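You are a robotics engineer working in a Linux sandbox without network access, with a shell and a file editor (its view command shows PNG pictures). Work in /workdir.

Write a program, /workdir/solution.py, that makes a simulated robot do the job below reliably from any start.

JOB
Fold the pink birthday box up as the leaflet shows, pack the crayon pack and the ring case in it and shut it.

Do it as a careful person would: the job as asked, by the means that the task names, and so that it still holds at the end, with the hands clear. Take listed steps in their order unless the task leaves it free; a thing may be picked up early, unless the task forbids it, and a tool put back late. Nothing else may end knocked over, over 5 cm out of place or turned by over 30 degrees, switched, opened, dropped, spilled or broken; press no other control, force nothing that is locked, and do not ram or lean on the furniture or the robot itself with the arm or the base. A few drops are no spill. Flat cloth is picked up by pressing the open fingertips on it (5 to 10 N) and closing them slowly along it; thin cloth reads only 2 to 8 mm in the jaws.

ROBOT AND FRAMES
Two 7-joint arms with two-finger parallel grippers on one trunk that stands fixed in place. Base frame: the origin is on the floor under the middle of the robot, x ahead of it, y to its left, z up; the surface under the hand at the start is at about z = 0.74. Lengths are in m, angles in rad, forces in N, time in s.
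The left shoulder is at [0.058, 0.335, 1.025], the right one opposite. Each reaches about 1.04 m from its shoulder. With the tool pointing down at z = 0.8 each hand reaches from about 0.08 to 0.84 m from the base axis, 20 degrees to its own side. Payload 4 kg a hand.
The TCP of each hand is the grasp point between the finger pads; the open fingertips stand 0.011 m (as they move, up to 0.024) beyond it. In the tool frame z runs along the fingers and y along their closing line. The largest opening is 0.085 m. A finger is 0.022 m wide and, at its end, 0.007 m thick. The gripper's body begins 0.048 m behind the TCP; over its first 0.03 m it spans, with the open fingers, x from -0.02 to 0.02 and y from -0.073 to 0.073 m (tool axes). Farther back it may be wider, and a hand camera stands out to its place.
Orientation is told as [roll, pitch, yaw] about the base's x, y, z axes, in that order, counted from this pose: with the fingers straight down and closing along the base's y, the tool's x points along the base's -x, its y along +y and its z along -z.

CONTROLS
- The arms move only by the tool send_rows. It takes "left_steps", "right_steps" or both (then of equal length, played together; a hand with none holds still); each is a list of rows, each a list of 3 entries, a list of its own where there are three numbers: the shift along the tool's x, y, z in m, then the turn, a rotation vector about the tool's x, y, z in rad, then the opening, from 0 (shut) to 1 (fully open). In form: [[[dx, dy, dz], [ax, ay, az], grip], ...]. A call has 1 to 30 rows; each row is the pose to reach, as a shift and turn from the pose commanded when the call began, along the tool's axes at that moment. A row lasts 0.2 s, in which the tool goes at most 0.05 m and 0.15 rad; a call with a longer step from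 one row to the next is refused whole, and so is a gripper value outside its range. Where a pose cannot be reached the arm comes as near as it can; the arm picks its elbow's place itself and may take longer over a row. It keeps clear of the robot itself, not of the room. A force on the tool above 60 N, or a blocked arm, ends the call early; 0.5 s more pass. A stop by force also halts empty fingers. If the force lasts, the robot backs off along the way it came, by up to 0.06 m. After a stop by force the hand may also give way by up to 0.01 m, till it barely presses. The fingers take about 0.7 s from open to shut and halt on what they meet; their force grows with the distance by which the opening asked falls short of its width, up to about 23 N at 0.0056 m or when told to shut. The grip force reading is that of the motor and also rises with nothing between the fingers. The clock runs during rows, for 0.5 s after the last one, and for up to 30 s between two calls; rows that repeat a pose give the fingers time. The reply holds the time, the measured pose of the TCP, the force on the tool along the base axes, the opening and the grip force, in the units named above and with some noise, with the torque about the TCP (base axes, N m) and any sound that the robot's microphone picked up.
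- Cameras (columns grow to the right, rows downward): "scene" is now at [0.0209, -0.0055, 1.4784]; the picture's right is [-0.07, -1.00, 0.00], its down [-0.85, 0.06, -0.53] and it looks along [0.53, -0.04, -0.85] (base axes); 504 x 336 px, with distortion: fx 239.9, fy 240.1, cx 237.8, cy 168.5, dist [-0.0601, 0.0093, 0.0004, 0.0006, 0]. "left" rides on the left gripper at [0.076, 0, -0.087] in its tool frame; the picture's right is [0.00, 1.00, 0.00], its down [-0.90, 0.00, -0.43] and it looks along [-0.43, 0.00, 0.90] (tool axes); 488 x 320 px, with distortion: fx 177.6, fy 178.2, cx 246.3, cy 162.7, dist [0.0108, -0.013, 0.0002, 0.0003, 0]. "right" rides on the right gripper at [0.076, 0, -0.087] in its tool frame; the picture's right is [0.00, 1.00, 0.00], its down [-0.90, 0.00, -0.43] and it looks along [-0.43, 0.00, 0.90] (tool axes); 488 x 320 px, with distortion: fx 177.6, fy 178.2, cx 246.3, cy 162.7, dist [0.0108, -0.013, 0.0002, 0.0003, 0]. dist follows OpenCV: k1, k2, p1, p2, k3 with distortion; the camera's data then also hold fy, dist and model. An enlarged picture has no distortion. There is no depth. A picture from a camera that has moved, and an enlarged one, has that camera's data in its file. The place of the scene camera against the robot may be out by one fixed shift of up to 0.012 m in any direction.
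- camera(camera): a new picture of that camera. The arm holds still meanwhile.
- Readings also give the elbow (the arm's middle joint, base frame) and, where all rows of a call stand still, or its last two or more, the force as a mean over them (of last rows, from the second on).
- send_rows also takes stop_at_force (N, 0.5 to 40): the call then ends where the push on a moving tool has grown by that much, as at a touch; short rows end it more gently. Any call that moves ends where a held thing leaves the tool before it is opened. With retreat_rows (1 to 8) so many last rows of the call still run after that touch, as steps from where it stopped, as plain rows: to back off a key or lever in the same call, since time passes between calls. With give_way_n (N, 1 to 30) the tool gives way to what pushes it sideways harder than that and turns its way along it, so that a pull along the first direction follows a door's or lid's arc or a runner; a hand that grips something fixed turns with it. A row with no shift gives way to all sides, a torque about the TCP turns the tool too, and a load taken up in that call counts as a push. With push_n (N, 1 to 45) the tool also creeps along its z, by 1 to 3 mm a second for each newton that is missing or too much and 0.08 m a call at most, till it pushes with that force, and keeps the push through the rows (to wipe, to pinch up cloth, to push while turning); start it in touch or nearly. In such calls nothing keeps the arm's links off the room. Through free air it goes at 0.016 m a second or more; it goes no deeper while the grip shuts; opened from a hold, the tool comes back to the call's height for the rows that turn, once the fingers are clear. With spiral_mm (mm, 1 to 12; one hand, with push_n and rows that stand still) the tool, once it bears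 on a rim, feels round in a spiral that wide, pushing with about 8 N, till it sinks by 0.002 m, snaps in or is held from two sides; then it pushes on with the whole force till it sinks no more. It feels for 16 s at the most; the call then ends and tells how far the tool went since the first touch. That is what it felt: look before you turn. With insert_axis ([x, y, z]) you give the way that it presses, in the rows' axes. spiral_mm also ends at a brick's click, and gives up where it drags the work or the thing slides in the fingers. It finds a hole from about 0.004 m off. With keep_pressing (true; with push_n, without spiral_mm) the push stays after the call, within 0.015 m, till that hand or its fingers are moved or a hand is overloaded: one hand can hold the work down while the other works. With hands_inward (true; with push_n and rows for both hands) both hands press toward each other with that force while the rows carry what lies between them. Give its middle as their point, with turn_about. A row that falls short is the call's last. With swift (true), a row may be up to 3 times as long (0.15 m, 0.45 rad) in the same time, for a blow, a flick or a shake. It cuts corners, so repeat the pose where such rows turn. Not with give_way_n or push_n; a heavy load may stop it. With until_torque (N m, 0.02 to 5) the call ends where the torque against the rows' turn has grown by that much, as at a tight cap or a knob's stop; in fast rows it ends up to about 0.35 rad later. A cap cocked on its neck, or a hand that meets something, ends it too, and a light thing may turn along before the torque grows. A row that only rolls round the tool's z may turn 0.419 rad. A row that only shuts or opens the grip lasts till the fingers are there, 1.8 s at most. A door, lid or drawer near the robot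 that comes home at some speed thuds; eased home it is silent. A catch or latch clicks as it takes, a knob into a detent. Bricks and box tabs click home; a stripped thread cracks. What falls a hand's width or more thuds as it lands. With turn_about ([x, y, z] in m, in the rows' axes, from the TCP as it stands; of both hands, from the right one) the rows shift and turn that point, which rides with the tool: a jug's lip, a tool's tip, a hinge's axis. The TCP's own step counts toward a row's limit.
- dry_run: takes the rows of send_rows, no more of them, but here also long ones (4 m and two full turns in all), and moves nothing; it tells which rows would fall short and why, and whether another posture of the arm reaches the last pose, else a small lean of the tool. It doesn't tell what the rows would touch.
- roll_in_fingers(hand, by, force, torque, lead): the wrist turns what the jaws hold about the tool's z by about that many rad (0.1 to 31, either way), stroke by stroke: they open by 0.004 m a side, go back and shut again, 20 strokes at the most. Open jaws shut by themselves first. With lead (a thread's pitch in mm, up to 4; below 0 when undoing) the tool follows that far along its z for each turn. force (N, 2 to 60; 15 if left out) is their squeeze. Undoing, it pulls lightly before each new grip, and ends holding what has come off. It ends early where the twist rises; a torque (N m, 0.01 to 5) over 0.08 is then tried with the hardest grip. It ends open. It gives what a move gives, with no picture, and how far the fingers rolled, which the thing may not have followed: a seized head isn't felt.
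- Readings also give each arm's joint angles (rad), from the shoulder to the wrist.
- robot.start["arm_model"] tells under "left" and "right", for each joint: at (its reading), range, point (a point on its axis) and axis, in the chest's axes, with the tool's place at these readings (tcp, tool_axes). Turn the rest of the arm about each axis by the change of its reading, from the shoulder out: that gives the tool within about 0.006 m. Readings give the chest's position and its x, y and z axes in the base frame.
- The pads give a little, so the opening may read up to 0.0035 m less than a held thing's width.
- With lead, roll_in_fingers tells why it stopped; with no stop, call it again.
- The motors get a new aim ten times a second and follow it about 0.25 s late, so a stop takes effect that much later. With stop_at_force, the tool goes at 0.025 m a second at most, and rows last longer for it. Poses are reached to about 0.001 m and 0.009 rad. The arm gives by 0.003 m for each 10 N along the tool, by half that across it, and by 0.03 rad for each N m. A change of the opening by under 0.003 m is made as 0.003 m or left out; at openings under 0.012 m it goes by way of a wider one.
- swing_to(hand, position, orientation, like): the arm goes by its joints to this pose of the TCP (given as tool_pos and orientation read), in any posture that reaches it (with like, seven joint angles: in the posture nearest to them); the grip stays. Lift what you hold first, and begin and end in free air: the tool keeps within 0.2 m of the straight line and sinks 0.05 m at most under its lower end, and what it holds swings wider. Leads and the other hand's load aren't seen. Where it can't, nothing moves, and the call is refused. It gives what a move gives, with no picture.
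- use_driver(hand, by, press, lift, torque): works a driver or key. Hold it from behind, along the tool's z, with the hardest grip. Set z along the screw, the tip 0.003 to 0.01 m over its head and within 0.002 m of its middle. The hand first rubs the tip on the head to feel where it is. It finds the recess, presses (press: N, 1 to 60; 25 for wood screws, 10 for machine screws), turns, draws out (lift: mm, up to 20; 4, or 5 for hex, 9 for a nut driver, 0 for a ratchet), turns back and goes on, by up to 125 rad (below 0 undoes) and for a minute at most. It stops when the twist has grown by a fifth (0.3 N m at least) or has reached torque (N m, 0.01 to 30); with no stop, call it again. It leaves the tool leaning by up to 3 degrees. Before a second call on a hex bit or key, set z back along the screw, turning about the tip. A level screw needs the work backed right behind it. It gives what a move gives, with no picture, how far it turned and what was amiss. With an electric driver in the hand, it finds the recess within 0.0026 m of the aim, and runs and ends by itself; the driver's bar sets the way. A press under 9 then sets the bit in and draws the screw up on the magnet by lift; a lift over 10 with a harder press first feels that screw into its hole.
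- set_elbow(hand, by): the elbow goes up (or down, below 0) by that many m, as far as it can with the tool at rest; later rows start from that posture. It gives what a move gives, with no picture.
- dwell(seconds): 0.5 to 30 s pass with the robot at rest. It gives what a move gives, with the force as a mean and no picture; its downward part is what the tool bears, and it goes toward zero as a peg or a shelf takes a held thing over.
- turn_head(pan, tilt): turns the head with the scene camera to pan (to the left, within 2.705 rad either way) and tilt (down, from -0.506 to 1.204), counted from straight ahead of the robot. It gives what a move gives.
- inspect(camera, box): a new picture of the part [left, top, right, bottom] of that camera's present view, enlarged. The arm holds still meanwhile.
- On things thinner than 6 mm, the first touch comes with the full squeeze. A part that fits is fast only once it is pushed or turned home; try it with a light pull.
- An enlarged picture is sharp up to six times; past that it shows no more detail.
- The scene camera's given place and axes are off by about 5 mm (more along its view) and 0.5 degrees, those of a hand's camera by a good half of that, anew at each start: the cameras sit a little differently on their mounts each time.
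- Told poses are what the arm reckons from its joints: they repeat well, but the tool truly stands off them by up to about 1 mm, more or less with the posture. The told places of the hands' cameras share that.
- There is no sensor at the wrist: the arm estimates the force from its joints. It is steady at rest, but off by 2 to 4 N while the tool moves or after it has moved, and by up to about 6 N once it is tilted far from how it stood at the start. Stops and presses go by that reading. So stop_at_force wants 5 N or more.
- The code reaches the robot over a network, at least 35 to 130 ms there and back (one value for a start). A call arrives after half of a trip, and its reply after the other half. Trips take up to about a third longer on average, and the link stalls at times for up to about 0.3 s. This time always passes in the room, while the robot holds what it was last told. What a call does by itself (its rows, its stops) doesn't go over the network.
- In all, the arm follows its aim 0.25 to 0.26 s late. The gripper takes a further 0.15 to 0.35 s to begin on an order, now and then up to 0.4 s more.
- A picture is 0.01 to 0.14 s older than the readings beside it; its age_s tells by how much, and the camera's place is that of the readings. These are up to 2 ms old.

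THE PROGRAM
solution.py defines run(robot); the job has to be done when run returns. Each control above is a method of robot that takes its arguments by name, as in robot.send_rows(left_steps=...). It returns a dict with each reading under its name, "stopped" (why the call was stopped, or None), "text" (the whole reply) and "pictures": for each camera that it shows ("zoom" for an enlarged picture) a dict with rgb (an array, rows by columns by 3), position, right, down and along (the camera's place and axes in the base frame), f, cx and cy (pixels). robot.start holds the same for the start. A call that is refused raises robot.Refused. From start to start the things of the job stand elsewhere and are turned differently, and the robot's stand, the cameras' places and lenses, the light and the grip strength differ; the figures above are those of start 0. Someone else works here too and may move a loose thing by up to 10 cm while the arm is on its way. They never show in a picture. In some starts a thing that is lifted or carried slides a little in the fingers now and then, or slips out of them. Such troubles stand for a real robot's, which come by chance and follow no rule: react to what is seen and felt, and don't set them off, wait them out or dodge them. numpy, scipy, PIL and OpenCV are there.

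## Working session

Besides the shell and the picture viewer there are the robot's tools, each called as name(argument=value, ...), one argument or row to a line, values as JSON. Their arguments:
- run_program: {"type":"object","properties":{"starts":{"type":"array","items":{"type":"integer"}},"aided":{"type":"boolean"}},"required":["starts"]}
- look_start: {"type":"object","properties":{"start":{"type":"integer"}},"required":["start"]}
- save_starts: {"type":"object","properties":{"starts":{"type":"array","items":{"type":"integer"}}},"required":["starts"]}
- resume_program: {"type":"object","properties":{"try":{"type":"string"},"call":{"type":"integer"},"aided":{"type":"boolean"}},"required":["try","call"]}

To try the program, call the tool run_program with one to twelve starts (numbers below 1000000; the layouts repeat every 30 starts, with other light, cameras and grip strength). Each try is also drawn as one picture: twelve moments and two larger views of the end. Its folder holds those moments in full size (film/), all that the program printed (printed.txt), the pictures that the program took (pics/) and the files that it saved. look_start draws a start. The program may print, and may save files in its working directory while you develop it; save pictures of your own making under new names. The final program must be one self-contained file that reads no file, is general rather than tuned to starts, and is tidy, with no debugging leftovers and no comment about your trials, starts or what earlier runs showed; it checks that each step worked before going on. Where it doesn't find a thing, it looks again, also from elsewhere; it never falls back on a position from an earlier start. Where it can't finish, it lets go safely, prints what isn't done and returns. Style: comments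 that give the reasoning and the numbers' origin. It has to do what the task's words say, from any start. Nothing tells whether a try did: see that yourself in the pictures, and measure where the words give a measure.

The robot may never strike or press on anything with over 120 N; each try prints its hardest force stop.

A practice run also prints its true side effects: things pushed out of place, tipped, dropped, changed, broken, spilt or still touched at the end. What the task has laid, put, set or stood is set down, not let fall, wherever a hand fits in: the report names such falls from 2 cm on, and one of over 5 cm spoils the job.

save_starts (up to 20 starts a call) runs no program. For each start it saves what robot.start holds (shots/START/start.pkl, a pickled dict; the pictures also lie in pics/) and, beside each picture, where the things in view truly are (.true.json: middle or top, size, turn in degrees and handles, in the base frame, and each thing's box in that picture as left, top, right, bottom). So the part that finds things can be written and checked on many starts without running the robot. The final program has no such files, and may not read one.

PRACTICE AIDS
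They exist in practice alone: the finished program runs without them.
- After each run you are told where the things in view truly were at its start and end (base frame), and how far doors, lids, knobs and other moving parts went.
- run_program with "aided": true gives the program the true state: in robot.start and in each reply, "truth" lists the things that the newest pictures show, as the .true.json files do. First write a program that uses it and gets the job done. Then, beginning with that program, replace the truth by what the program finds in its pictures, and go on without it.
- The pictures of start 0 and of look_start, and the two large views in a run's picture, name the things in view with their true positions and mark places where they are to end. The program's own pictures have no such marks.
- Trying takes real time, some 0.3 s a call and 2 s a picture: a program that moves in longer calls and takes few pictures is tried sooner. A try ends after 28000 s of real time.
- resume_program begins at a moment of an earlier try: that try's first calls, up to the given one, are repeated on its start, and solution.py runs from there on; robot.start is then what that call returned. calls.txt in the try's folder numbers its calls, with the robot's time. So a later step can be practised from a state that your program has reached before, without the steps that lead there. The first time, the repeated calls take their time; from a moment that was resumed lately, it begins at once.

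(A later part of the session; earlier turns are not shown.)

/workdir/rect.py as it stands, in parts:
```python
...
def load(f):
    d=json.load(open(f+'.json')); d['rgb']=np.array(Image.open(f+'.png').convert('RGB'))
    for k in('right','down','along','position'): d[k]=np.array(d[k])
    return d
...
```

```bash
cd /workdir; cat src/p2_vision.py; ls runs | tail -12
```

```text
# ---------------------------------------------------------------------- seeing

PINK = 0.33     # ln(R/G) of the pink card less that of the table, whatever the light


class View:
    """One picture: its camera, and its colours as ratios against the table's."""

    def __init__(self, picture, camera, tint=None):
        self.camera = camera
        self.rgb = np.asarray(picture["rgb"])
        self.centre = np.array(picture["position"], float) * 1000
        self.axes = np.array([picture[key] for key in ("right", "down", "along")], float)
        self.focal = vec(picture["f"], picture.get("fy") or picture["f"])
        self.middle = vec(picture["cx"], picture["cy"])
        self.dist = picture.get("dist")
        smooth = cv2.GaussianBlur(self.rgb.astype(np.float32), (0, 0), 0.7)
        self.logs = np.log(smooth + 4)
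        ratios = self.logs[..., [0, 2]] - self.logs[..., [1]]
        self.tint = self.table_tint(ratios) if tint is None else tint
        self.red, self.blue = np.moveaxis(ratios - self.tint, 2, 0)
        # Where red is clipped, the card is known by its blue, a fifth as strong.
        clipped = np.clip((smooth[..., 0] - 243) / 8, 0, 1) * (smooth[..., 1] < 243)
        red = np.maximum(self.red, np.minimum(5 * self.blue, PINK) * clipped)
        # Brown and yellow are red too, but short of blue.
        self.pink = np.clip((red + 2 * np.minimum(self.blue, 0)) / PINK, 0, 1.6).astype(np.float32)

    def table_tint(self, ratios):
        """The table is the least red of the large things before the robot."""
        spots = np.mgrid[300:700:10, -200:350:10, TABLE:TABLE + 1].reshape(3, -1).T
        values = sample(ratios, self.project(spots, {}), np.nan)
        values = values[np.isfinite(values[:, 0])]
        if len(values) < 50:
            values = ratios.reshape(-1, 2)
        return np.median(values[values[:, 0] <= np.median(values[:, 0])], axis=0).astype(np.float32)

    def placed(self, state):
        """The camera's true place and axes; `state` holds how far it sits off the told ones."""
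        error = [state.get((self.camera, i), 0.0) for i in range(6)]
        return self.centre + error[:3] @ self.axes, rotation(*error[3:]) @ self.axes

    def project(self, points, state):
        eye, axes = self.placed(state)
        seen = (np.asarray(points) - eye) @ axes.T
        flat = seen[..., :2] / np.maximum(seen[..., 2:], 1.0)
        if self.dist is not None:
            k1, k2, p1, p2, k3 = self.dist
            x, y = flat[..., 0], flat[..., 1]
            r2 = np.minimum(x * x + y * y, 3.0)     # the lens model holds only within the picture
            gain = 1 + r2 * (k1 + r2 * (k2 + r2 * k3))
            flat = np.stack([x * gain + 2 * p1 * x * y + p2 * (r2 + 2 * x * x),
                             y * gain + 2 * p2 * x * y + p1 * (r2 + 2 * y * y)], -1)
        return flat * self.focal + self.middle

    def unproject(self, pixels, z, state):
        """Where the rays through these pixels meet the level z."""
        flat = (np.asarray(pixels, float).reshape(-1, 1, 2) - self.middle) / self.focal
        if self.dist is not None:
            flat = cv2.undistortPoints(flat, np.eye(3), np.array(self.dist, float))
        eye, axes = self.placed(state)
        rays = np.c_[flat[:, 0], np.ones(len(flat))] @ axes
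        return eye + rays * (z - eye[2]) / np.minimum(rays[:, 2:], -1e-3)

    def scale(self, point, state):
        """Pixels to the mm at a point."""
        eye, axes = self.placed(state)
        return self.focal[0] / max((point - eye) @ axes[2], 50.0)

    def from_above(self, image, state, fill=0.0):
        """An image of this view redrawn on the map of the table."""
        spots = np.dstack([MAP_SPOTS, np.full(MAP_SPOTS.shape[:2], TABLE)])
        pixels = self.project(spots, state)
        blur = 0.4 * CELL * self.scale(vec(450, 0, TABLE), state)
        return sample(cv2.GaussianBlur(image, (0, 0), blur), pixels, fill)


def sample(image, pixels, fill=0.0):
    pixels = np.asarray(pixels, np.float32)
    grid = pixels if pixels.ndim == 3 else pixels[None]
    values = cv2.remap(image.astype(np.float32), grid[..., 0], grid[..., 1], cv2.INTER_LINEAR,
                       borderMode=cv2.BORDER_CONSTANT, borderValue=(fill,) * 4)
    return values if pixels.ndim == 3 else values[0]


# A map of all that the arms can reach: rows run along the base's x, columns along its y.
CELL = 4.0
MAP_CORNER = vec(0, -640)
MAP_SPOTS = MAP_CORNER + CELL * np.moveaxis(np.mgrid[0:280, 0:320], 0, 2)


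def map_of(polygons):
    """The map's cells under the convex hull of each polygon."""
    cells = np.zeros(MAP_SPOTS.shape[:2], np.uint8)
    for polygon in polygons:
        corners = np.round((np.asarray(polygon)[:, :2] - MAP_CORNER)[:, ::-1] / CELL * 16).astype(np.int32)
        cv2.fillConvexPoly(cells, cv2.convexHull(corners), 1, shift=4)
    return cells > 0


def cell_at(point):
    cell = np.round((np.asarray(point)[:2] - MAP_CORNER) / CELL).astype(int)
    return tuple(np.clip(cell, 0, np.array(MAP_SPOTS.shape[:2]) - 1))


def distance_to(cells):
    return CELL * cv2.distanceTransform((~cells).astype(np.uint8), cv2.DIST_L2, 5)


def card_model():
    """The panels as prisms to cast rays at, and points every 5 mm along their edges."""
    planes = np.tile(vec(0, 0, 1, HALF_CARD), (len(PANELS), 9, 1))   # normal and offset
    planes[:, 1, 2] = -1
    is_pink = np.ones(planes.shape[:2], bool)
    owners, points, tangents = [], [], []
    for k, (name, (_, _, outline)) in enumerate(PANELS.items()):
        creases = [child[:2] for parent, _, child in PANELS.values() if parent == name] + [outline[:2]]
        for i, (a, b) in enumerate(zip(outline, np.roll(outline, -1, axis=0))):
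            length = np.linalg.norm(b - a)
            along = (b - a) / length
            out = vec(along[1], -along[0])
            out *= np.sign(out @ (a - outline.mean(axis=0)))
            planes[k, 2 + i] = *out, 0, out @ a
            # A crease is pink all round; a cut edge shows the grey of the flutes.
            is_pink[k, 2 + i] = any(np.abs((ends - a) @ out).max() < 0.1 for ends in creases)
            for t in np.arange(length % 5 / 2 + 2.5, length - 2, 5):
                for face in (-HALF_CARD, HALF_CARD):
                    owners.append(k)
                    points.append([*(a + t * along), face])
                    tangents.append([*along, 0])
    return planes, is_pink, np.array(owners), np.array(points), np.array(tangents)


PLANES, PLANE_IS_PINK, OWNERS, EDGE_POINTS, EDGE_TANGENTS = card_model()


def panel_numbers(names):
    return [k for k, name in enumerate(PANELS) if name in names]


def edge_points(state, chosen):
    axes, origins = panel_frames(state)
    owners = OWNERS[chosen]
    return (np.einsum("nij,nj->ni", axes[owners], EDGE_POINTS[chosen]) + origins[owners],
            np.einsum("nij,nj->ni", axes[owners], EDGE_TANGENTS[chosen]))


def cast(eye, rays, state, present):
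    """How far each ray runs till it meets one of the panels `present`, and if it meets pink."""
    axes, origins = panel_frames(state)
    reach, pink = np.full(len(rays), np.inf), np.zeros(len(rays), bool)
    for k in panel_numbers(present):
        normals = PLANES[k, :, :3] @ axes[k].T
        slope = rays @ normals.T + 1e-9
        meets = (PLANES[k, :, 3] - normals @ (eye - origins[k])) / slope
        entries = np.where(slope < 0, meets, -np.inf)
        entry = entries.max(axis=1)
        hit = (entry < np.where(slope > 0, meets, np.inf).min(axis=1)) & (entry < reach) & (entry > 0)
        reach[hit] = entry[hit]
        pink[hit] = PLANE_IS_PINK[k, entries[hit].argmax(axis=1)]
    return reach, pink


def expected_edges(view, state, present, wanted):
    """Edge points of the panels `wanted` that should show as a border of pink in the view.

    Gives their numbers, their pixels and the unit normals that point out of the pink.
    """
    chosen = np.flatnonzero(np.isin(OWNERS, panel_numbers(wanted)))
    points, tangents = edge_points(state, chosen)
    eye, _ = view.placed(state)
    reach = np.linalg.norm(points - eye, axis=1)
    aside = np.cross(tangents, points - eye)
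    aside /= np.linalg.norm(aside, axis=1, keepdims=True) + 1e-9
    # Rays pass this far to either side: a thinner line would be lost in the blur.
    gap = max(0.9, 1.2 / view.scale(points.mean(axis=0), state))
    (far_a, pink_a), (far_b, pink_b) = (
        cast(eye, (points + s * gap * aside - eye) / reach[:, None], state, present) for s in (1, -1))
    in_sight = np.minimum(far_a, far_b) > reach - 12
    # Of the two rims of a cut edge only the one at the border counts.
    (_, near_a), (_, near_b) = (
        cast(eye, (points + s * 0.2 * aside - eye) / reach[:, None], state, present) for s in (1, -1))
    pixels = view.project(points, state)
    inside = ((pixels > 3) & (pixels < vec(*view.pink.shape[::-1]) - 4)).all(axis=1)
    keep = (pink_a != pink_b) & (near_a == pink_a) & (near_b == pink_b) & in_sight & inside
    along = view.project(points + tangents, state) - pixels
    normals = along[:, ::-1] * (1, -1) / (np.linalg.norm(along, axis=1, keepdims=True) + 1e-9)
    outward = view.project(points + aside * np.where(pink_a, -1, 1)[:, None], state) - pixels
    normals *= np.sign((normals * outward).sum(axis=1))[:, None]
    return chosen[keep], pixels[keep], normals[keep]


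def measure_edges(view, pixels, normals, span):
    """Offset and height of the steepest fall of pink within `span` pixels along each normal."""
    if not len(pixels):
        return np.zeros(0), np.zeros(0)
    steps = np.arange(-np.ceil(span) - 2, np.ceil(span) + 2.1, 0.5)
    profile = sample(view.pink, pixels[:, None] + steps[None, :, None] * normals[:, None], np.nan)
    fall = np.nan_to_num(profile[:, :-6] - profile[:, 6:])
    steps = steps[3:-3]
    best = (fall * (1 - 0.3 * (steps / steps[-1]) ** 2))[:, 1:-1].argmax(axis=1) + 1
    before, peak, after = (fall[np.arange(len(fall)), best + i] for i in (-1, 0, 1))
    vertex = np.clip((after - before) / (2 * np.maximum(2 * peak - before - after, 1e-3)), -1, 1)
    return steps[best] + 0.5 * vertex, peak


def fit_box(views, state, spreads, spans, present=PANELS):
    """Fit the entries of `state` named in `spreads` to the borders of pink in the views.

    `spreads` tells how far each entry may be off; `spans` (mm) how far to seek in each round.
    Gives the new state and, for each view, the share of the expected borders that were found.
    """
    names = list(spreads)
    prior = np.array([state.get(name, 0.0) for name in names])
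    stiffness = np.array([spreads[name] ** -2.0 for name in names])
    state = {**state, **dict(zip(names, prior))}
    for span in spans:
        matrix = np.diag(stiffness)
        pull = stiffness * (prior - [state[name] for name in names])
        shares = []
        for view in views:
            chosen, pixels, normals = expected_edges(view, state, present, present)
            scale = view.scale(vec(state["x"], state["y"], TABLE), state)
            offsets, heights = measure_edges(view, pixels, normals, max(span * scale, 1.5))
            misses = offsets / scale
            shares.append(((heights > 0.2) & (np.abs(misses) < max(1.5, 1 / scale))).sum() / (len(chosen) + 5))
            # Neighbouring points share their errors, so each counts as known to 1.5 mm only.
            weights = np.clip(heights / 0.3 - 0.5, 0, 1) / (1 + (3 * misses / span) ** 2) / 1.5 ** 2
            slopes = np.zeros((len(chosen), len(names)))
            for i, name in enumerate(names):
                nudged = {**state, name: state[name] + 0.01}
                moved = view.project(edge_points(nudged, chosen)[0], nudged) - pixels
                slopes[:, i] = (moved * normals).sum(axis=1) / scale / 0.01
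            matrix += slopes.T @ (slopes * weights[:, None])
            pull += slopes.T @ (weights * misses)
        for name, change in zip(names, np.linalg.solve(matrix, pull)):
            state[name] += change
    return state, shares


def support(view, state, present, wanted):
    """How well the panels `wanted` agree with the view.

    Each expected border that is there counts for, each missing one a little against. So does
    the pink that the silhouette covers, with 30 mm2 of it worth half a border point.
    """
    _, pixels, normals = expected_edges(view, state, present, wanted)
    offsets, heights = measure_edges(view, pixels, normals, 1.5)
    silhouette = np.zeros(view.pink.shape, np.uint8)
    for name, corners in zip(PANELS, panel_corners(state)):
        if name in present:
            cv2.fillConvexPoly(silhouette, np.round(16 * view.project(corners, state)).astype(np.int32), 1, shift=4)
    cover = (np.minimum(view.pink[silhouette > 0], 1) - 0.5).sum() / view.scale(corners[0], state) ** 2
    return (np.clip(heights / 0.4, 0, 1) * np.exp(-(offsets / 2.5) ** 2) - 0.3).sum() + cover / 30


def locate_box(view, state, yaws):
    """The pose at which the box's silhouette best covers the pink on the map."""
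    seen = np.minimum(view.from_above(view.pink, state, 0.4), 1) - 0.5
    eye, _ = view.placed(state)
    best = -np.inf
    for yaw in yaws:
        shadows = [eye + (corners - eye) * (TABLE - eye[2]) / (corners[:, 2:] - eye[2])
                   for corners in panel_corners({**state, "yaw": yaw})]
        inside = map_of(shadows)
        pattern = 2 * inside - (distance_to(inside) < 25).astype(np.float32)
        top, left = (where.min() for where in np.nonzero(pattern))
        pattern = pattern[pattern.any(axis=1)][:, pattern.any(axis=0)].astype(np.float32)
        _, score, _, (column, row) = cv2.minMaxLoc(cv2.matchTemplate(seen, pattern, cv2.TM_CCORR))
        if score > best:
            best = score
            found = {"x": state["x"] + CELL * (row - top), "y": state["y"] + CELL * (column - left), "yaw": yaw}
    return {**state, **found}


POSE_SPREADS = {"x": 30.0, "y": 30.0, "yaw": 10.0}


def posed(state, frame):
    return {**state, **dict(zip(POSE_SPREADS, frame))}


def fit_creases(view, state, creases, outcomes):
    """Fit the box's pose by its other panels, try each of `creases` at every angle, then fit all.

    `outcomes` are likely sets of angles. Gives the new state and the share of its borders that show.
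    """
    moved = carried_by(creases)
    present = [name for name in PANELS if name not in moved]
    state, _ = fit_box([view], state, POSE_SPREADS, (10, 6, 4), present)
    scanned = [name for name in PANELS if name in creases]

    def scan(state, name, present):
        angles = np.arange(-36.0 if "ear" in name else 0.0, 130, 3)
        return max(({**state, name: angle} for angle in angles),
                   key=lambda trial: support(view, trial, present, carried_by([name]) & set(present)))

    # One guess builds the panels up from the floor; the others start from the likely outcomes.
    guesses = [state] + [{**state, **outcome} for outcome in outcomes]
    for name in PANELS:
        if name in moved:
            present.append(name)
        if name in creases:
            guesses[0] = scan(guesses[0], name, present)
    for name in scanned:
        guesses = [scan(guess, name, PANELS) for guess in guesses]
    state = max(guesses, key=lambda guess: support(view, guess, PANELS, moved)) if moved else state
    state, (share,) = fit_box([view], state, {**POSE_SPREADS, **dict.fromkeys(scanned, 3.0)}, (4, 3, 2))
    return state, share


def calibrate(views, state):
    """Find how each camera sits on its mount, with the flat blank as the target.

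    A hand camera's error turns with its hand, so views from two opposite headings fix
    the blank in the arms' frame; the blank in turn fixes the scene camera.
    Gives the new state, or None if no hand camera saw the blank from both headings.
    """
    def is_enough(good):
        cameras = [view.camera for view in good]
        return "scene" in cameras and max(cameras.count(hand) for hand in HANDS) == 2

    guesses = {}
    for view in views:
        guess = locate_box(view, state, state["yaw"] + np.arange(-4, 5, 2))
        guess, (share,) = fit_box([view], guess, {**POSE_SPREADS, (view.camera, 2): 10}, (10, 8, 6, 4, 4))
        if share > 0.25 and np.hypot(guess["x"] - state["x"], guess["y"] - state["y"]) < 40:
            guesses[view] = vec(guess["x"], guess["y"], guess["yaw"])
    if not is_enough(guesses):
        return None
    pose = np.mean([guess for view, guess in guesses.items() if view.camera != "scene"], axis=0)
    state, spreads = posed(state, pose), dict(POSE_SPREADS)
    for view, guess in guesses.items():
        # The told errors: some 5 + 12 mm and 0.5 degrees for the scene camera, less for a hand's.
        errors = [20, 20, 20, 1, 1, 1] if view.camera == "scene" else [3, 3, 6, 0.35, 0.35, 0.35]
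        spreads.update({(view.camera, i): error for i, error in enumerate(errors)})
        if view.camera == "scene":
            state.update({("scene", i): shift for i, shift in enumerate(view.axes[:, :2] @ (pose - guess)[:2])})
    state, shares = fit_box(list(guesses), state, spreads, (10, 8, 5, 4, 3, 2, 2))
    return state if is_enough(view for view, share in zip(guesses, shares) if share > 0.3) else None


def thing_corners(name, place):
    """Corners of a thing that lies flat; `place` is its x, y, yaw and the height that it lies on."""
    length, width, height, radius = SIZES[name]
    outline = [(sx * (length / 2 - radius) + radius * cos(a), sy * (width / 2 - radius) + radius * sin(a))
               for sx, sy, first in ((1, 1, 0), (-1, 1, 90), (-1, -1, 180), (1, -1, 270))
               for a in (first, first + 45, first + 90)]
    outline = outline @ planar(place[2]).T + place[:2]
    return np.array([[*corner, TABLE + place[3] + z] for corner in outline for z in (0, height)])


def find_thing(view, name, state, base=0.0):
    """The place of a thing and the misfit (mm) of its outline, or None.

    The pack is yellow and the case dark red; each patch of that colour and of about
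    the right size is compared with the silhouette that the thing would have there.
    """
    length, width, height, _ = SIZES[name]
    if name == "crayon pack":
        masks = [(view.blue < level) & (view.red > 0) for level in (-0.3, -0.5)]
    else:   # the inside of the box is deep red too, hence the second level
        masks = [(view.red > level) & (view.blue < 0.35) & (view.blue > -0.35) for level in (0.5, 0.72)]
    ways = heading(np.arange(0, 360, 15))
    size = 2 * int(2 * view.scale(vec(450, 0, TABLE), state)) + 1
    best = None
    for mask in masks:
        mask = cv2.medianBlur(mask.astype(np.uint8), size)
        mask = cv2.morphologyEx(mask, cv2.MORPH_CLOSE, np.ones((size + 2, size + 2), np.uint8))
        for contour in cv2.findContours(mask, cv2.RETR_EXTERNAL, cv2.CHAIN_APPROX_SIMPLE)[0]:
            hull = cv2.convexHull(contour)[:, 0]
            flat = view.unproject(hull, TABLE + base + height / 2, state)[:, :2].astype(np.float32)
            if not 0.5 < cv2.contourArea(flat) / (length * width) < 2.2:
                continue
            middle, sides, yaw = cv2.minAreaRect(flat)
            scale = view.scale(vec(*middle, TABLE), state)
            seen = (hull @ ways).max(axis=0) + 0.5

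            def misfit(guess):
                pixels = view.project(thing_corners(name, vec(*guess[:3], base)), state)
                return np.append(((pixels @ ways).max(axis=0) - seen) / scale + guess[3], 2 * guess[3])

            yaw += 90 * (sides[0] < sides[1])
            fit = min((least_squares(misfit, [*middle, yaw + turn, 0], loss="soft_l1") for turn in (-15, 15)),
                      key=lambda fit: fit.cost)
            error = np.abs(fit.fun).mean()
            if best is None or error < best[1]:
                best = vec(*fit.x[:3], base), error
    return best


def table_map(view, state, covered):
    """The map's cells that are bare table or lie under the things in `covered`.

    The floor has much the table's colour, so the table is the even surface that
    spreads from round those things without crossing an edge.
    """
    logs = cv2.GaussianBlur(view.from_above(view.logs, state, np.nan), (0, 0), 0.7)
    slope = np.hypot(*np.gradient(logs, axis=(0, 1))).max(axis=2)
    colour = np.hypot(view.from_above(view.red, state), view.from_above(view.blue, state))
    away = distance_to(covered)
    grain = np.nanmedian(slope[(away > 30) & (away < 80)])
    uneven = ~((slope < max(0.01, 2.5 * grain)) & (colour < 0.08))
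    # Specks of grain are no edges.
    _, labels, sizes, _ = cv2.connectedComponentsWithStats(uneven.astype(np.uint8))
    uneven &= sizes[labels, cv2.CC_STAT_AREA] > 12
    _, labels = cv2.connectedComponents((distance_to(uneven) > 8).astype(np.uint8))
    touching = np.bincount(labels[away < 40], minlength=labels.max() + 1)
    touching[0] = 0
    table = (distance_to(touching[labels] > 0.1 * touching.max()) <= 12) | covered
    # Shadows leave gaps round the things.
    table |= (away < 50) & (distance_to(distance_to(table) > 30) > 30)
    return cut_at_table_edges(table, covered)


def cut_at_table_edges(table, covered):
    """The table is a rectangle: its edges run on straight where the floor makes them fade."""
    border = table & (distance_to(~table) < 1.5 * CELL)
    inward = np.dstack(np.gradient(cv2.GaussianBlur(table.astype(np.float32), (0, 0), 2)))[border]
    facing = np.degrees(np.arctan2(-inward[:, 1], -inward[:, 0]))
    spots, things = MAP_SPOTS[border], MAP_SPOTS[covered]

    def stretches(angle):
        """Offset and length of the straight borders that face this way, beyond the things."""
        offsets = np.sort(spots[np.abs(nearest(facing - angle, 0)) < 15] @ heading(angle))
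        offsets = offsets[offsets > np.percentile(things @ heading(angle), 95)]
        return offsets + 2 * CELL, CELL * (np.searchsorted(offsets, offsets + 2 * CELL) - np.arange(len(offsets)))

    front = max(np.arange(120, 240, 0.5), key=lambda angle: stretches(angle)[1].max(initial=0))
    for angle in (front - 90, front, front + 90):
        offsets, lengths = stretches(angle)
        edge = offsets[lengths > max(120, 0.5 * lengths.max(initial=0))].min(initial=np.inf)
        table = table & (MAP_SPOTS @ heading(angle) <= edge)
    return table
043_start6
044_start14
044_start2
044_start21
044_start6
045_start2
046_start2
046_start21
047_start10
047_start14
047_start2
047_start3
```

```bash
cd /workdir; sed -n '/== 6/,$p' runs/047_start14/trace.txt | head -60 | cut -c1-170; echo ------; grep -n "" runs/047_start2/trace.txt | sed -n '60,125p' | cut -c1-200
```

```text
== 6 raising and locking the front wall
127 0 camera 
128 0 inspect 
    fit share 0.80 fw=-1 iw=-1 err [ 1.5 -0.8 -0.4] 
129 0 camera 
130 0 inspect 
    fit share 0.81  err [ 1.5 -0.8 -0.4] 
    thing scene crayon pack (array([ 533., -276.,  137.,    0.]), np.float64(1.2)) err [ 3.7 -0.2 -0.4]
    thing scene ring case (array([652., 158.,  46.,   0.]), np.float64(1.8)) err [ 5.  -0.   2.2]
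131 259  l [ -59. -115.   70.] F[-1. -1.  1.] w0.0 r [   6. -137.   57.] F[-3.  1. -0.] w85.2 
132 0 camera 
new pink 0
133 260  l [ -59. -116.   18.] F[-1. -1.  0.] w0.0 r [   6. -137.   13.] F[-2. -0.  1.] w85.2 
134 261  l [ -60. -115.    8.] F[-2. -4. 33.] w0.0 r [   6. -137.    1.] F[-2.  1. -1.] w85.2 
135 264  l [ -60. -114.    8.] F[-2. -2. 33.] w0.0 r [   8. -118.   29.] F[ 1. -4.  1.] w85.5 b@[ 430.   15.  742. -115.    0.] wt=20 iw=15 
136 266  l [ -60. -114.    8.] F[-2. -2. 33.] w0.0 r [   6. -136.   16.] F[-2.  3.  0.] w85.2 wt=6 iw=0 
137 271  l [ -60. -113.    7.] F[-1. -1. 33.] w0.0 r [   6. -110.   37.] F[-1. -5.  1.] w85.5 b@[ 434.   17.  742. -113.    0.] wt=23 iw=19 
138 273  l [ -60. -113.    7.] F[-1. -1. 33.] w0.0 r [   6. -132.   38.] F[-3.  1. -2.] w85.2 wt=7 iw=4 
139 274  l [ -59. -115.  110.] F[-0. -1.  0.] w0.0 r [   6. -132.  110.] F[-1.  0. -1.] w85.2 
140 278  l [-305. -192.  150.] F[-1.  1. -0.] w0.0 r [346. 161. 164.] F[-2.  3. -1.] w0.0 
141 0 camera 
142 0 inspect 
    fit share 0.79 fw=1 iw=7 err [ 1.6 -0.3 -0.1] {'wt': -7}
143 0 camera 
144 0 inspect 
    fit share 0.80  err [ 1.6 -0.3 -0.1] {'wt': -7}
    thing scene crayon pack (array([ 532., -275.,  137.,    0.]), np.float64(1.5)) err [3.5 0.9 0.1]
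    thing scene ring case (array([652., 158.,  46.,   0.]), np.float64(1.8)) err [ 4.9 -0.   2. ]
145 285  l [ -59. -116.   70.] F[-2.  0.  1.] w0.0 r [   6. -137.   57.] F[-3.  1.  0.] w85.2 
146 0 camera 
new pink 0
147 286  l [ -59. -115.   17.] F[-2. -2.  1.] w0.0 r [   6. -138.   13.] F[-1.  1.  0.] w85.2 
148 288  l [ -59. -115.    8.] F[-3. -4. 32.] w0.0 r [   6. -137.    2.] F[-2.  1.  1.] w85.2 
149 291  l [ -59. -114.    7.] F[-2. -3. 32.] w0.0 r [   7. -114.   28.] F[-1. -3. -0.] w85.2 b@[ 440.   21.  742. -110.    0.] wt=25 iw=19 
150 292  l [ -59. -114.    7.] F[-2. -3. 32.] w0.0 r [   6. -137.   17.] F[-2.  2.  0.] w85.2 wt=9 iw=6 
151 298  l [ -59. -114.    7.] F[-2. -3. 32.] w0.0 r [   6. -108.   37.] F[-2. -2.  1.] w85.2 wt=31 iw=23 
152 299  l [ -59. -114.    7.] F[-2. -3. 32.] w0.0 r [   6. -132.   38.] F[-2.  0. -1.] w85.2 wt=12 iw=8 
153 301  l [ -60. -115.  110.] F[-1. -2.  0.] w0.0 r [   6. -132.  111.] F[-1.  3. -1.] w85.2 
154 304  l [-311. -172.  150.] F[-1.  1.  0.] w0.0 r [370. 118. 163.] F[-2.  1. -1.] w0.0 
155 0 camera 
156 0 inspect 
    fit share 0.85 fw=6 iw=9 err [ 1.2 -0.6 -0.2] {'fw': 6, 'wt': -12}
157 0 camera 
158 0 inspect 
    fit share 0.85  err [ 1.3 -0.5 -0.2] {'fw': 6, 'wt': -12}
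    thing scene crayon pack (array([ 533., -276.,  137.,    0.]), np.float64(1.4)) err [3.8 0.3 0.4]
    thing scene ring case (array([652., 158.,  46.,   0.]), np.float64(1.8)) err [ 4.9 -0.   2.5]
159 310  r [84. -1. 68.] F[0. 1. 1.] w36.0 
160 0 camera 
new pink 0
161 314  r [84. -0. 36.] F[-2.  2.  1.] w2.9 
162 316  r [100. -28.  34.] F[-1.  2. -0.] w2.9 b@[ 419.   12.  742. -118.    0.] 
163 318  r [83.  0. 33.] F[-1.  2. -0.] w36.0 
164 319  l [-308. -187.  150.] F[-1.  0.  1.] w0.0 r [ 84.  -0. 111.] F[-2.  4. -0.] w36.0 
165 322  l [-308. -187.  150.] F[-2. -0.  0.] w0.0 r [344. 160. 151.] F[-3.  1.  1.] w0.0 
166 0 camera 
167 0 inspect 
    fit share 0.80  err [ 1.3 -0.6  0.2] {'fw': 6, 'wt': -12}
    thing scene crayon pack (array([ 533., -276.,  137.,    0.]), np.float64(1.4)) err [3.9 0.4 0.3]
    thing scene ring case (array([652., 158.,  46.,   0.]), np.float64(1.8)) err [ 4.9 -0.   2. ]
------
60:47 93  l [-38.   2.   6.] F[-1. -4. 17.] w0.0 r [69. -0. 66.] F[1. 1. 0.] w68.8 rs=62 
61:48 94  l [-35.  -0. 111.] F[-1.  0. -2.] w0.0 r [ 69.   1. 110.] F[ 1.  1. -1.] w68.8 
62:49 97  l [ -86. -386.  150.] F[-3.  3.  1.] w0.0 r [294. 250. 157.] F[ 0. -1.  0.] w0.0 
63:50 0 camera 
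64:51 0 inspect 
65:    fit share 0.77 rs=63 rbe=1 rfe=1 err [ 0.5 -0.8  0.5] 
66:52 0 camera 
67:53 0 inspect 
68:    fit share 0.78  err [ 0.4 -0.7  0.5] 
69:    thing scene crayon pack (array([ 559., -326.,    7.,    0.]), np.float64(0.8)) err [2.5 2.4 1.5]
70:    thing scene ring case (array([747., 146.,  55.,   0.]), np.float64(1.7)) err [ 2.1 -0.2  2.2]
71:54 104  r [96. -0. 70.] F[-2.  1.  1.] w35.5 
72:55 0 camera 
73:new pink 0
74:56 107  r [98.  0. 35.] F[0. 1. 2.] w3.0 
75:57 110  r [181.   5.  34.] F[1. 0. 1.] w3.0 b@[ 420.  -14.  742. -118.    0.] 
76:58 112  r [96. -0. 33.] F[1. 1. 2.] w35.9 
77:59 114  l [-330. -198.  150.] F[-2.  3. -1.] w0.0 r [ 97.   0. 110.] F[-0.  1.  2.] w35.9 
78:60 116  l [-330. -198.  150.] F[-1.  2. -1.] w0.0 r [323. 149. 152.] F[0. 1. 0.] w0.0 
79:61 0 camera 
80:62 0 inspect 
81:    fit share 0.74  err [ 1.2 -1.1  0. ] 
82:    thing scene crayon pack (array([ 558., -326.,    7.,    0.]), np.float64(0.8)) err [2.4 2.3 1.5]
83:    thing scene ring case (array([747., 146.,  55.,   0.]), np.float64(1.7)) err [ 2.  -0.3  2.2]
84:63 120  l [-34.  -0.  70.] F[1. 1. 0.] w0.0 r [78. -0. 57.] F[-1.  0. -0.] w84.7 
85:64 0 camera 
86:new pink 0
87:65 122  l [-35.  -0.  16.] F[-0. -0.  0.] w0.0 r [80.  0. 43.] F[1. 0. 1.] w84.7 
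88:66 123  l [-35.   0.   6.] F[-2. -5. 23.] w0.0 r [79. -0. 31.] F[-1.  1.  2.] w84.7 
89:67 130  l [-35.   1.   6.] F[-2. -5. 23.] w0.0 r [36. -0. 39.] F[ 6. -1. 10.] w31.1 rbe=-39 rs=150 rfe=-39 
90:68 132  l [-35.   1.   6.] F[-2. -5. 23.] w0.0 r [68. -0. 60.] F[-1.  2.  0.] w80.3 rbe=-16 rs=83 rfe=-16 
91:69 134  l [-35.   0. 110.] F[-1.  2. -3.] w0.0 r [ 68.  -0. 110.] F[-0.  1. -1.] w80.3 
92:70 136  l [-329. -200.  151.] F[-1.  1. -1.] w0.0 r [325. 147. 161.] F[ 0. -1. -0.] w0.0 
93:71 0 camera 
94:72 0 inspect 
95:    fit share 0.79 rs=84 rbe=-15 rfe=-17 err [ 1.5 -1.2 -0. ] 
96:== 2 raising the left side
97:73 0 camera 
98:74 0 inspect 
99:    fit share 0.83 lfe=-3 ls=-0 lbe=2 err [ 1.4 -1.  -0.1] 
100:75 0 camera 
101:76 0 inspect 
102:    fit share 0.83  err [ 1.4 -1.  -0.1] 
103:    thing scene crayon pack (array([ 555., -312.,    3.,    0.]), np.float64(3.8)) err [-0.9 15.7 -2.9]
104:77 0 camera 
105:    thing scene crayon pack (array([ 555., -312.,    3.,    0.]), np.float64(3.8)) err [-0.9 15.7 -2.9]
106:78 144  l [-189.  -35.  180.] F[-2.  0.  1.] w0.0 
107:79 145  l [-189.  -35.  180.] F[-2. -0.  0.] w0.0 
108:80 0 camera 
109:81 150  l [-190.  -35.  179.] F[-2.  0.  2.] w0.0 
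110:82 151  l [-190.  -35.  180.] F[-2. -0.  2.] w0.0 
111:83 0 camera 
112:84 152  l [-190.  -36.  180.] F[-2. -0.  2.] w0.0 r [325. 148. 150.] F[-0.  1. -1.] w0.0 
113:85 156  l [-328. -201.  150.] F[-0. -0.  0.] w0.0 r [324. 148. 150.] F[-0.  3. -0.] w0.0 
114:    thing left crayon pack None
115:    thing left crayon pack (array([1374.,  514.,   34.,    0.]), np.float64(3.7)) err [818.  841.6  27.5]
116:86 158  r [110. 124. 180.] F[-1.  1.  1.] w0.0 
117:87 159  r [110. 124. 180.] F[-1.  1.  1.] w0.0 
118:88 0 camera 
119:89 163  r [111. 124. 180.] F[-0. -0. -0.] w0.0 {'right hand out of reach, approached as far as the arm can': 'row 15 (row 15: joint 6, 7 at its end (1 is at the shoulder); short by 0.001 m and 0.0
120:90 164  l [-328. -200.  150.] F[-1. -1.  1.] w0.0 r [111. 124. 180.] F[-0. -0. -0.] w0.0 
121:91 165  l [-328. -200.  150.] F[ 0. -1.  0.] w0.0 r [325. 148. 149.] F[ 1.  1. -0.] w0.0 
122:92 0 camera 
123:93 0 inspect 
124:    fit share 0.83 lfe=-2 ls=-0 lbe=3 err [ 1.4 -0.9 -0.1] 
125:94 0 camera 
```

```bash
cd /workdir; sed -n '/== 6/,/== 7/p' runs/046_start21/trace.txt | cut -c1-170; echo -----; sed -n '/== 6/,/== 7/p' runs/046_start2/trace.txt | head -50 | cut -c1-170; grep -n "def fold_front" -A75 runs/046_start21/solution.py | head -70
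```

```text
== 6 raising and locking the front wall
138 0 camera 
139 0 inspect 
    fit share 0.81 fw=0 wt=-1 iw=-1 err [ 0.5  1.5 -0.2] 
140 0 camera 
141 0 inspect 
    fit share 0.81  err [ 0.4  1.5 -0.2] 
    thing scene crayon pack (array([ 330., -207.,  178.,    0.]), np.float64(0.9)) err [2.3 2.5 2.2]
    thing scene ring case (array([520., 235., 176.,   0.]), np.float64(1.8)) err [ 3.6  1.8 -0.9]
142 269  l [ 0. 44. 70.] F[-1.  0.  1.] w0.0 r [   5. -136.   57.] F[-2. -1.  1.] w85.1 
143 0 camera 
new pink 0
144 270  l [ 1. 44. 18.] F[-1. -0.  2.] w0.0 r [   6. -138.   13.] F[-1.  1.  1.] w85.1 
145 272  l [ 1. 44.  6.] F[-2. -6. 23.] w0.0 r [   5. -138.    3.] F[-0.  1.  4.] w85.1 
146 276  l [ 1. 48.  6.] F[-1. -1. 21.] w0.0 r [  6. -86.  38.] F[ 0. -2.  2.] w85.1 b@[ 405.   10.  741. -119.    0.] fw=3 wt=20 iw=59 
147 280  l [ 1. 47.  6.] F[-1. -2. 21.] w0.0 r [   5. -121.   39.] F[-1.  4.  2.] w3.3 fw=8 iw=62 
148 287  l [ 1. 47.  7.] F[-1. -2. 22.] w0.0 r [  5. -65.  78.] F[-2. -4. -2.] w3.3 b@[ 405.   10.  744. -119.    2.] rfe=89 lfe=89 fw=86 wt=3 bw=2 iw=0 
149 288  l [ 1. 47.  7.] F[-0. -2. 22.] w0.0 r [  5. -64.  78.] F[-3. -3. -3.] w3.3 
150 290  l [ 1. 47.  6.] F[-1. -2. 22.] w0.0 r [  5. -44.  82.] F[ 1. -2.  2.] w44.9 b@[ 405.   10.  741. -119.    0.] fw=76 wt=11 iw=24 
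151 296  l [ 1. 47.  6.] F[-1. -2. 22.] w0.0 r [  5. -14.  47.] F[-1.  2.  5.] w44.9 fw=88 wt=24 iw=94 
152 299  l [ 1. 47.  6.] F[-1. -2. 22.] w0.0 r [   6. -106.   58.] F[-1.  1.  1.] w44.6 rfe=86 lfe=86 fw=48 wt=10 iw=51 
153 301  l [ 1. 47.  6.] F[-1. -2. 22.] w0.0 r [   6. -155.   71.] F[-1. -1.  1.] w36.3 
154 306  l [ 1. 47.  6.] F[-1. -2. 22.] w0.0 r [  5. -58.  53.] F[-3. -0.  4.] w37.0 rfe=90 lfe=90 fw=90 wt=16 iw=75 
155 307  l [ 1. 47.  6.] F[-1. -2. 22.] w0.0 r [  6. -52.  55.] F[-1. -1.  3.] w31.7 
156 308  l [ 1. 47.  6.] F[-1. -2. 21.] w0.0 r [  5. -51.  49.] F[0. 0. 3.] w31.7 wt=18 iw=87 
157 309  l [ 1. 47.  6.] F[-1. -2. 21.] w0.0 r [  5. -52.  44.] F[0. 1. 4.] w32.0 wt=20 iw=96 
158 310  l [ 1. 47.  6.] F[-1. -2. 21.] w0.0 r [  5. -53.  42.] F[ 1.  1. 12.] w28.4 iw=104 
159 311  l [ 1. 47.  6.] F[-1. -2. 22.] w0.0 r [  5. -53.  40.] F[ 3.  3. 15.] w24.8 wt=24 iw=110 
160 313  l [ 1. 47.  6.] F[-1. -2. 22.] w0.0 r [  5. -55.  38.] F[ 3.  4. 17.] w21.1 ls=85 iw=116 
161 314  l [ 1. 47.  6.] F[-1. -2. 22.] w0.0 r [  5. -56.  36.] F[ 4.  7. 17.] w19.1 wt=30 iw=119 
162 316  l [ 1. 47.  6.] F[-1. -2. 22.] w0.0 r [  5. -58.  31.] F[ 1.  6. 10.] w12.5 rs=87 ls=87 wt=45 iw=124 
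163 320  l [-60. -62.  69.] F[-2.  0.  3.] w0.0 r [  4. -62.  30.] F[-1.  0.  7.] w9.2 b@[ 403.   11.  742. -119.    1.] wt=58 bw=-1 iw=121 
164 321  l [-60. -61.  62.] F[-3. -4. 30.] w0.0 r [  4. -62.  30.] F[-1.  1.  7.] w9.2 
165 323  l [-60. -60.  60.] F[-1. -3. 25.] w0.0 r [  4. -62.  28.] F[-3.  2.  3.] w9.6 wt=74 iw=106 
166 324  l [-60. -60.  59.] F[-2. -2. 24.] w0.0 r [  5. -63.  27.] F[-3.  1.  0.] w9.9 rs=89 ls=89 wt=81 iw=99 {'heard': 'click, click'}
167 326  l [-59. -62.  79.] F[-1. -1.  1.] w0.0 r [  6. -63.  25.] F[-1. -1.  0.] w39.9 b@[ 401.   12.  742. -120.    0.] 
168 327  l [-60. -62. 110.] F[ 0. -0.  1.] w0.0 r [  6. -63. 110.] F[-1. -0. -0.] w39.9 
169 332  l [-310. -176.  150.] F[-1. -1. -0.] w0.0 r [335. 184. 152.] F[-0. -0. -0.] w0.0 
170 0 camera 
171 0 inspect 
    fit share 0.95 ls=90 rs=89 err [2.  0.7 0. ] 
== 7 raising the left wing
-----
== 6 raising and locking the front wall
138 0 camera 
139 0 inspect 
    fit share 0.81 fw=1 wt=-0 iw=-0 err [ 1.5 -0.7 -0. ] 
140 0 camera 
141 0 inspect 
    fit share 0.80  err [ 1.5 -0.7 -0. ] 
    thing scene crayon pack (array([ 558., -325.,    7.,    0.]), np.float64(1.0)) err [3.1 1.7 1.2]
    thing scene ring case (array([746., 146., 147.,   0.]), np.float64(1.8)) err [ 1.  -0.2  3.8]
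142 275  l [ 0. 44. 70.] F[ 1.  1. -1.] w0.0 r [   7. -137.   56.] F[-1.  1.  1.] w85.1 
143 0 camera 
new pink 0
144 276  l [ 1. 43. 17.] F[ 0. -1. -0.] w0.0 r [   6. -137.   13.] F[1. 0. 0.] w85.1 
145 278  l [ 1. 44.  6.] F[-3. -5. 20.] w0.0 r [   6. -138.    1.] F[0. 1. 0.] w85.1 
146 282  l [ 1. 48.  6.] F[-1. -1. 18.] w0.0 r [  6. -86.  39.] F[-0. -3.  3.] w85.1 b@[ 426.  -17.  741. -118.    0.] iw=22 wt=51 fw=5 
147 286  l [ 1. 48.  6.] F[-1. -1. 18.] w0.0 r [   6. -118.   39.] F[-1.  5.  1.] w3.3 iw=26 wt=54 fw=8 
148 293  l [ 1. 48.  7.] F[-1. -1. 20.] w0.0 r [  6. -65.  78.] F[-0. -2. -2.] w3.0 b@[ 426.  -17.  746. -118.    4.] iw=-8 wt=11 fw=84 bw=4 rfe=89 
149 294  l [ 1. 48.  7.] F[-1. -2. 20.] w0.0 r [  6. -65.  78.] F[-0. -2. -2.] w3.0 
150 296  l [ 1. 48.  6.] F[-1. -0. 19.] w0.0 r [  6. -44.  81.] F[ 2. -1.  1.] w44.0 b@[ 426.  -17.  741. -118.    0.] iw=4 wt=35 fw=74 bw=0 
151 302  l [ 1. 48.  6.] F[-1. -0. 19.] w0.0 r [  5. -15.  47.] F[0. 2. 3.] w45.5 lfe=95 iw=19 wt=80 fw=90 ls=88 rs=88 rfe=95 
152 305  l [ 1. 48.  6.] F[-1. -0. 18.] w0.0 r [   6. -106.   59.] F[-0.  2.  0.] w43.7 lfe=87 iw=6 wt=43 fw=50 ls=84 rs=84 rfe=87 
153 307  l [ 1. 48.  6.] F[-1. -0. 18.] w0.0 r [   6. -155.   70.] F[ 1. -1.  0.] w35.5 
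154 312  l [ 1. 48.  6.] F[-1. -0. 18.] w0.0 r [  6. -59.  53.] F[1. 1. 4.] w35.9 lfe=98 iw=11 wt=65 fw=91 rfe=98 
155 313  l [ 1. 48.  6.] F[-1.  0. 18.] w0.0 r [  6. -52.  56.] F[-0.  0.  3.] w31.8 
156 314  l [ 1. 48.  6.] F[-1. -0. 18.] w0.0 r [  6. -52.  50.] F[-0. -1.  7.] w32.6 iw=18 wt=75 ls=87 rs=87 
157 315  l [ 1. 48.  6.] F[-1.  0. 18.] w0.0 r [  6. -53.  44.] F[ 0. -0.  4.] w32.6 lfe=94 wt=91 ls=89 rs=89 rfe=94 
158 316  l [ 1. 48.  6.] F[-1.  0. 18.] w0.0 r [  6. -54.  40.] F[-0.  0.  8.] w28.9 iw=23 wt=98 
159 317  l [ 1. 48.  6.] F[-1. -0. 19.] w0.0 r [  6. -54.  36.] F[-0.  3.  8.] w22.6 iw=39 
160 318  l [ 1. 48.  6.] F[-1. -0. 18.] w0.0 r [  5. -56.  31.] F[3. 5. 7.] w17.8 lfe=91 iw=59 rfe=91 
161 320  l [ 1. 48.  6.] F[-1. -0. 19.] w0.0 r [  5. -57.  31.] F[4. 4. 9.] w16.6 iw=62 fw=89 
162 321  l [ 1. 48.  6.] F[-1.  0. 18.] w0.0 r [  5. -58.  31.] F[ 4.  5. 12.] w16.6 
163 324  l [-59. -62.  69.] F[1. 1. 2.] w0.0 r [  4. -63.  31.] F[ 1. -1. 10.] w16.6 b@[ 421.  -13.  741. -118.    0.] 
164 326  l [-59. -61.  56.] F[-0.  2. 14.] w0.0 r [  4. -63.  31.] F[ 1. -1. 10.] w16.6 wt=97 
165 328  l [-59. -61.  56.] F[-0.  2. 14.] w0.0 r [  4. -63.  31.] F[-1.  0.  9.] w16.6 
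166 330  l [-59. -61.  56.] F[ 0.  2. 14.] w0.0 r [  4. -63.  31.] F[-0. -1. 10.] w16.6 
167 331  l [-59. -61.  56.] F[-0.  2. 14.] w0.0 r [  4. -63.  31.] F[ 2. -1. 22.] w16.6 
168 332  l [-59. -61.  56.] F[-0.  2. 14.] w0.0 r [  4. -63.  31.] F[ 5. -1. 31.] w16.6 
169 334  l [-59. -61.  56.] F[-0.  2. 14.] w0.0 r [  4. -63.  31.] F[ 9. -2. 43.] w16.6 
170 336  l [-60. -62.  79.] F[-1.  0. -3.] w0.0 r [  6. -63.  25.] F[0. 2. 2.] w40.7 b@[ 417.  -10.  741. -118.    0.] iw=49 wt=87 
171 337  l [-60. -62. 110.] F[-1.  2. -2.] w0.0 r [  6. -63. 110.] F[ 1.  2. -0.] w40.3 b@[ 422.  -14.  742. -118.    0.] lfe=87 iw=36 wt=56 fw=52 ls=84 rs=84 rfe=87 
172 341  l [-329. -202.  150.] F[-1.  0. -1.] w0.0 r [324. 146. 151.] F[0. 0. 0.] w0.0 
173 0 camera 
174 0 inspect 
    fit share 0.67 fw=50 wt=18 iw=0 err [ 0.9 -0.2 -0.2] {'wt': -39, 'iw': -36}
175 0 camera 
176 0 inspect 
    fit share 0.67  err [ 1.  -0.4 -0.2] {'wt': -39, 'iw': -36}
    thing scene crayon pack (array([ 558., -325.,    7.,    0.]), np.float64(0.9)) err [3.1 1.7 1.2]
    thing scene ring case (array([747., 146.,  53.,   0.]), np.float64(1.9)) err [ 1.6  0.1 -0.1]
177 348  l [  1.  44. 120.] F[ 1. -0. -0.] w0.0 r [   5. -155.  118.] F[ 1.  1. -1.] w35.9 
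1282:    def fold_front(self):
1283-        def is_locked():
1284-            if self.arms.clicks > clicks:
1285-                self.eyes.state.update({"front wall": 90, "wall top": 79, "inner wall": 101})
1286-                self.eyes.measure(*(f"{hand} side" for hand in HANDS))
1287-                return True
1288-            self.eyes.measure("front wall", *ROLL)
1289-            return False
1290-
1291-        def act():
1292-            self.make_room()
1293-            self.lock_front()
1294-
1295-        clicks = self.arms.clicks
1296-        self.repeat(act, is_locked)
1297-
1298-    def lock_front(self):
1299-        """The right hand works between the inner wall's tabs, the left one holds the floor."""
1300-        def near(y, z, opening=FULL, lean=3.5):
1301-            return box_pose("right", 6, y, z, True, (0, -lean), opening, (0, -1))
1302-
1303-        def far(y, z, opening, lean):
1304-            return box_pose("right", 6, y, z, True, (0, -lean), opening, (0, 1))
1305-
1306-        def back_of_far(wall, roll, along, lean):
1307-            return far(*inner_wall_point(wall, roll, along, HALF_CARD) - 7 * heading(lean), 36, lean)
1308-
1309-        def work(*poses, step=10):
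1310-            self.move({"right": poses}, step=step)
1311-
1312-        hold = holding_pose("left", 0, 44, back=12)
1313-        is_flat = self.angle("front wall") < 25
1314-        tip = inner_wall_point(0, 0, INNER_WALL)[0]
1315-        outside = far(-137, 70, 36, 0)
1316-        start = near(tip - 7, -1.2) if is_flat else outside
1317-        self.approach({"left": hold, "right": start}, OVER if is_flat else 120)
1318-        self.move({"left": [shifted(hold, z=10)], "right": [shifted(start, z=12)]}, step=20)
1319-        self.move({"left": [shifted(hold, z=-PRESS - 3)], "right": [start] * 2}, step=7)
1320-        if is_flat:
1321-            # Lift the inner wall by its edge, as the other panels, and pinch it upright.
1322-            work(*waits(near(tip + BITE, -1.2), 0.4),
1323-                 *(near(*inner_wall_point(0, a, INNER_WALL - BITE, HALF_CARD, 0.5)) for a in LIFT),
1324-                 near(-147, 35), near(-137, 37), near(-126, 36), step=8)
1325-            work(*(near(-126, 26, opening, 0) for opening in np.linspace(FULL, 8, 14)), *waits(near(-123.5, 26, 0, 0), 1))
1326-            if not 1.5 < self.arms.width("right") < 6:
1327-                raise Trouble("the fingers did not close on the inner wall")
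1328-            # Carried upright, the inner wall draws the front wall up.
1329-            work(*(near(*inner_wall_point(a, 90 - a, 20), 0, 0) for a in range(10, 91, 10)), *waits(near(-63, 79, 0, 0), 3))
1330-            # The near finger tips it inward and creases it, so that it stays up when let go.
1331-            work(*waits(near(-63, 79, 12, 0), 0.6), *(near(*inner_wall_point(90, 5, 24, HALF_CARD), w, 0) for w in (20, 28, 36, 44)))
1332-            rolls = [near(*inner_wall_point(90, roll, 30, HALF_CARD), 44, 0) for roll in range(20, 121, 10)]
1333-            work(*rolls, *waits(rolls[-1], 3), step=6)
1334-            work(*(near(*inner_wall_point(*angles, 30, HALF_CARD), 44, 0)
1335-                   for angles in ((90, 90), (80, 70), (60, 60), (40, 50), (30, 40))), step=15)
1336-            work(near(-135, 120, 44, 0), at_height(outside, 120), outside, step=30)
1337-        # Now the far finger rolls it over, while the near one stays outside the front wall...
1338-        work(*(back_of_far(*each) for each in ((50, 65, 26, 4), (70, 70, 26, 12), (85, 80, 26, 20), (90, 90, 30, 20))), step=6)
1339-        for roll, opening, lean in ((90, 32, 15), (105, 32, 12), (120, 31, 8), (135, 28, 4),
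1340-                                    (150, 22, 0), (165, 16, 0), (178, 10, 0)):
1341-            work(*waits(far(*inner_wall_point(90, roll, 26, HALF_CARD, 0.5), opening, lean), 0.6))
1342-        # ...so that shutting the fingers squeezes the two walls together.
1343-        pinch = far(-63.1, 26.6, 0, 0)
1344-        work(*waits(pinch, 0.6))
1345-        # The tabs reach their slots only when the wall's top is pressed down with some 30 N.
1346-        top = holding_pose("left", -60, -62, RIM, 30)
1347-        self.move({"left": [at_height(hold, 25), at_height(hold, 90), shifted(top, z=30), shifted(top, z=10)]}, step=20)
1348-        self.move({"left": [shifted(top, z=-9)]}, step=4)
1349-        clicks = self.arms.clicks
1350-        for opening, deeper in ((6, 0), (9.3, 0), (9.3, 6), (0, 10), (0, 16)):
1351-            work(*waits(opened(shifted(pinch, z=-deeper), opening), 0.6), step=4)
```

```bash
cd /workdir; cat exp1.py | head -40; cat ed.py; sed -n 155,166p runs/046_start2/calls.txt | cut -c1-160; python - <<'E'
import pickle
for r in ("046_start2","047_start14","047_start10","047_start3"):
    try:
        s=pickle.load(open(f"runs/{r}/state.pkl","rb")); print(r,{k:v[0] for k,v in s.items()})
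    except Exception as e: print(r,e)
E
```

```text
def run(robot):
    job = DEV["job"] = Job(robot); take(robot.start)
    saved = pickle.load(open("/workdir/runs/044_start2/state.pkl", "rb"))
    first, job.arms.pose, d, e = saved[24]; job.__dict__.update(d); job.eyes.__dict__.update(e)
    job.eyes.look(); self=job
    hand="right"; other="left"; out=vec(1,0); hinge=vec(SIDE_X,0); length=WALL
    def finger(away, z, lean=3.5): return box_pose(hand, *hinge + out * away, z, False, out * lean, FULL, out)
    def sh(t):
        B=rotation(0,0,job.eyes.frame[2]); f=lambda h: np.round(B.T@vec(*job.arms.reading[h+"_contact_force"]),1)
        print(t, f("left"), f("right"), np.round(B.T@(job.arms.measured(hand)[:3]-(*job.eyes.frame[:2],0)),1), DEV["T"]["right side"]["now"], DEV["T"]["box"]["centre"][:2], round(job.arms.width(hand),1))
    for press,bite in ((10,6),(16,6),(16,9)):
        job.eyes.measure()
        hold = holding_pose(other, -35, 0); beside = finger(length + 7, -1.2)
        self.approach({other: hold, hand: beside})
        self.move({other: [shifted(hold, z=10)], hand: [shifted(beside, z=12)]}, step=20); sh("free")
        self.move({other: [shifted(hold, z=-press)], hand: [beside] * 2}, step=7); sh("down")
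        self.move({hand: [finger(length - bite, -1.2)]}, step=5); sh("bite")
        for a in (1,3,5,7):
            self.move({hand: [finger(*(length - bite) * heading(a))]}, step=8); sh(a)
        job.arms.withdraw()
def sub(path, old, new):
    s=open(path).read(); assert s.count(old)==1,(path,old[:60],s.count(old)); open(path,'w').write(s.replace(old,new))
def between(path, a, b, new):
    s=open(path).read(); i=s.index(a); j=s.index(b,i) if b else len(s); open(path,'w').write(s[:i]+new+s[j:])
155 312.6 s send_rows
156 313.8 s send_rows
157 315.0 s send_rows
158 316.1 s send_rows
159 317.3 s send_rows
160 318.5 s send_rows
161 319.6 s send_rows
162 320.8 s send_rows
163 324.5 s send_rows
164 326.1 s send_rows
165 328.1 s send_rows
166 329.7 s send_rows
046_start2 {0: 0, 24: 1, 72: 2, 89: 3, 107: 4, 125: 5, 137: 6}
047_start14 {0: 0, 24: 1, 61: 2, 78: 3, 96: 4, 114: 5, 126: 6}
047_start10 {0: 0, 24: 1, 72: 2, 89: 3, 107: 4, 125: 5, 137: 6}
047_start3 {0: 0, 24: 1, 72: 2, 89: 3, 107: 4, 125: 5, 137: 6}
```

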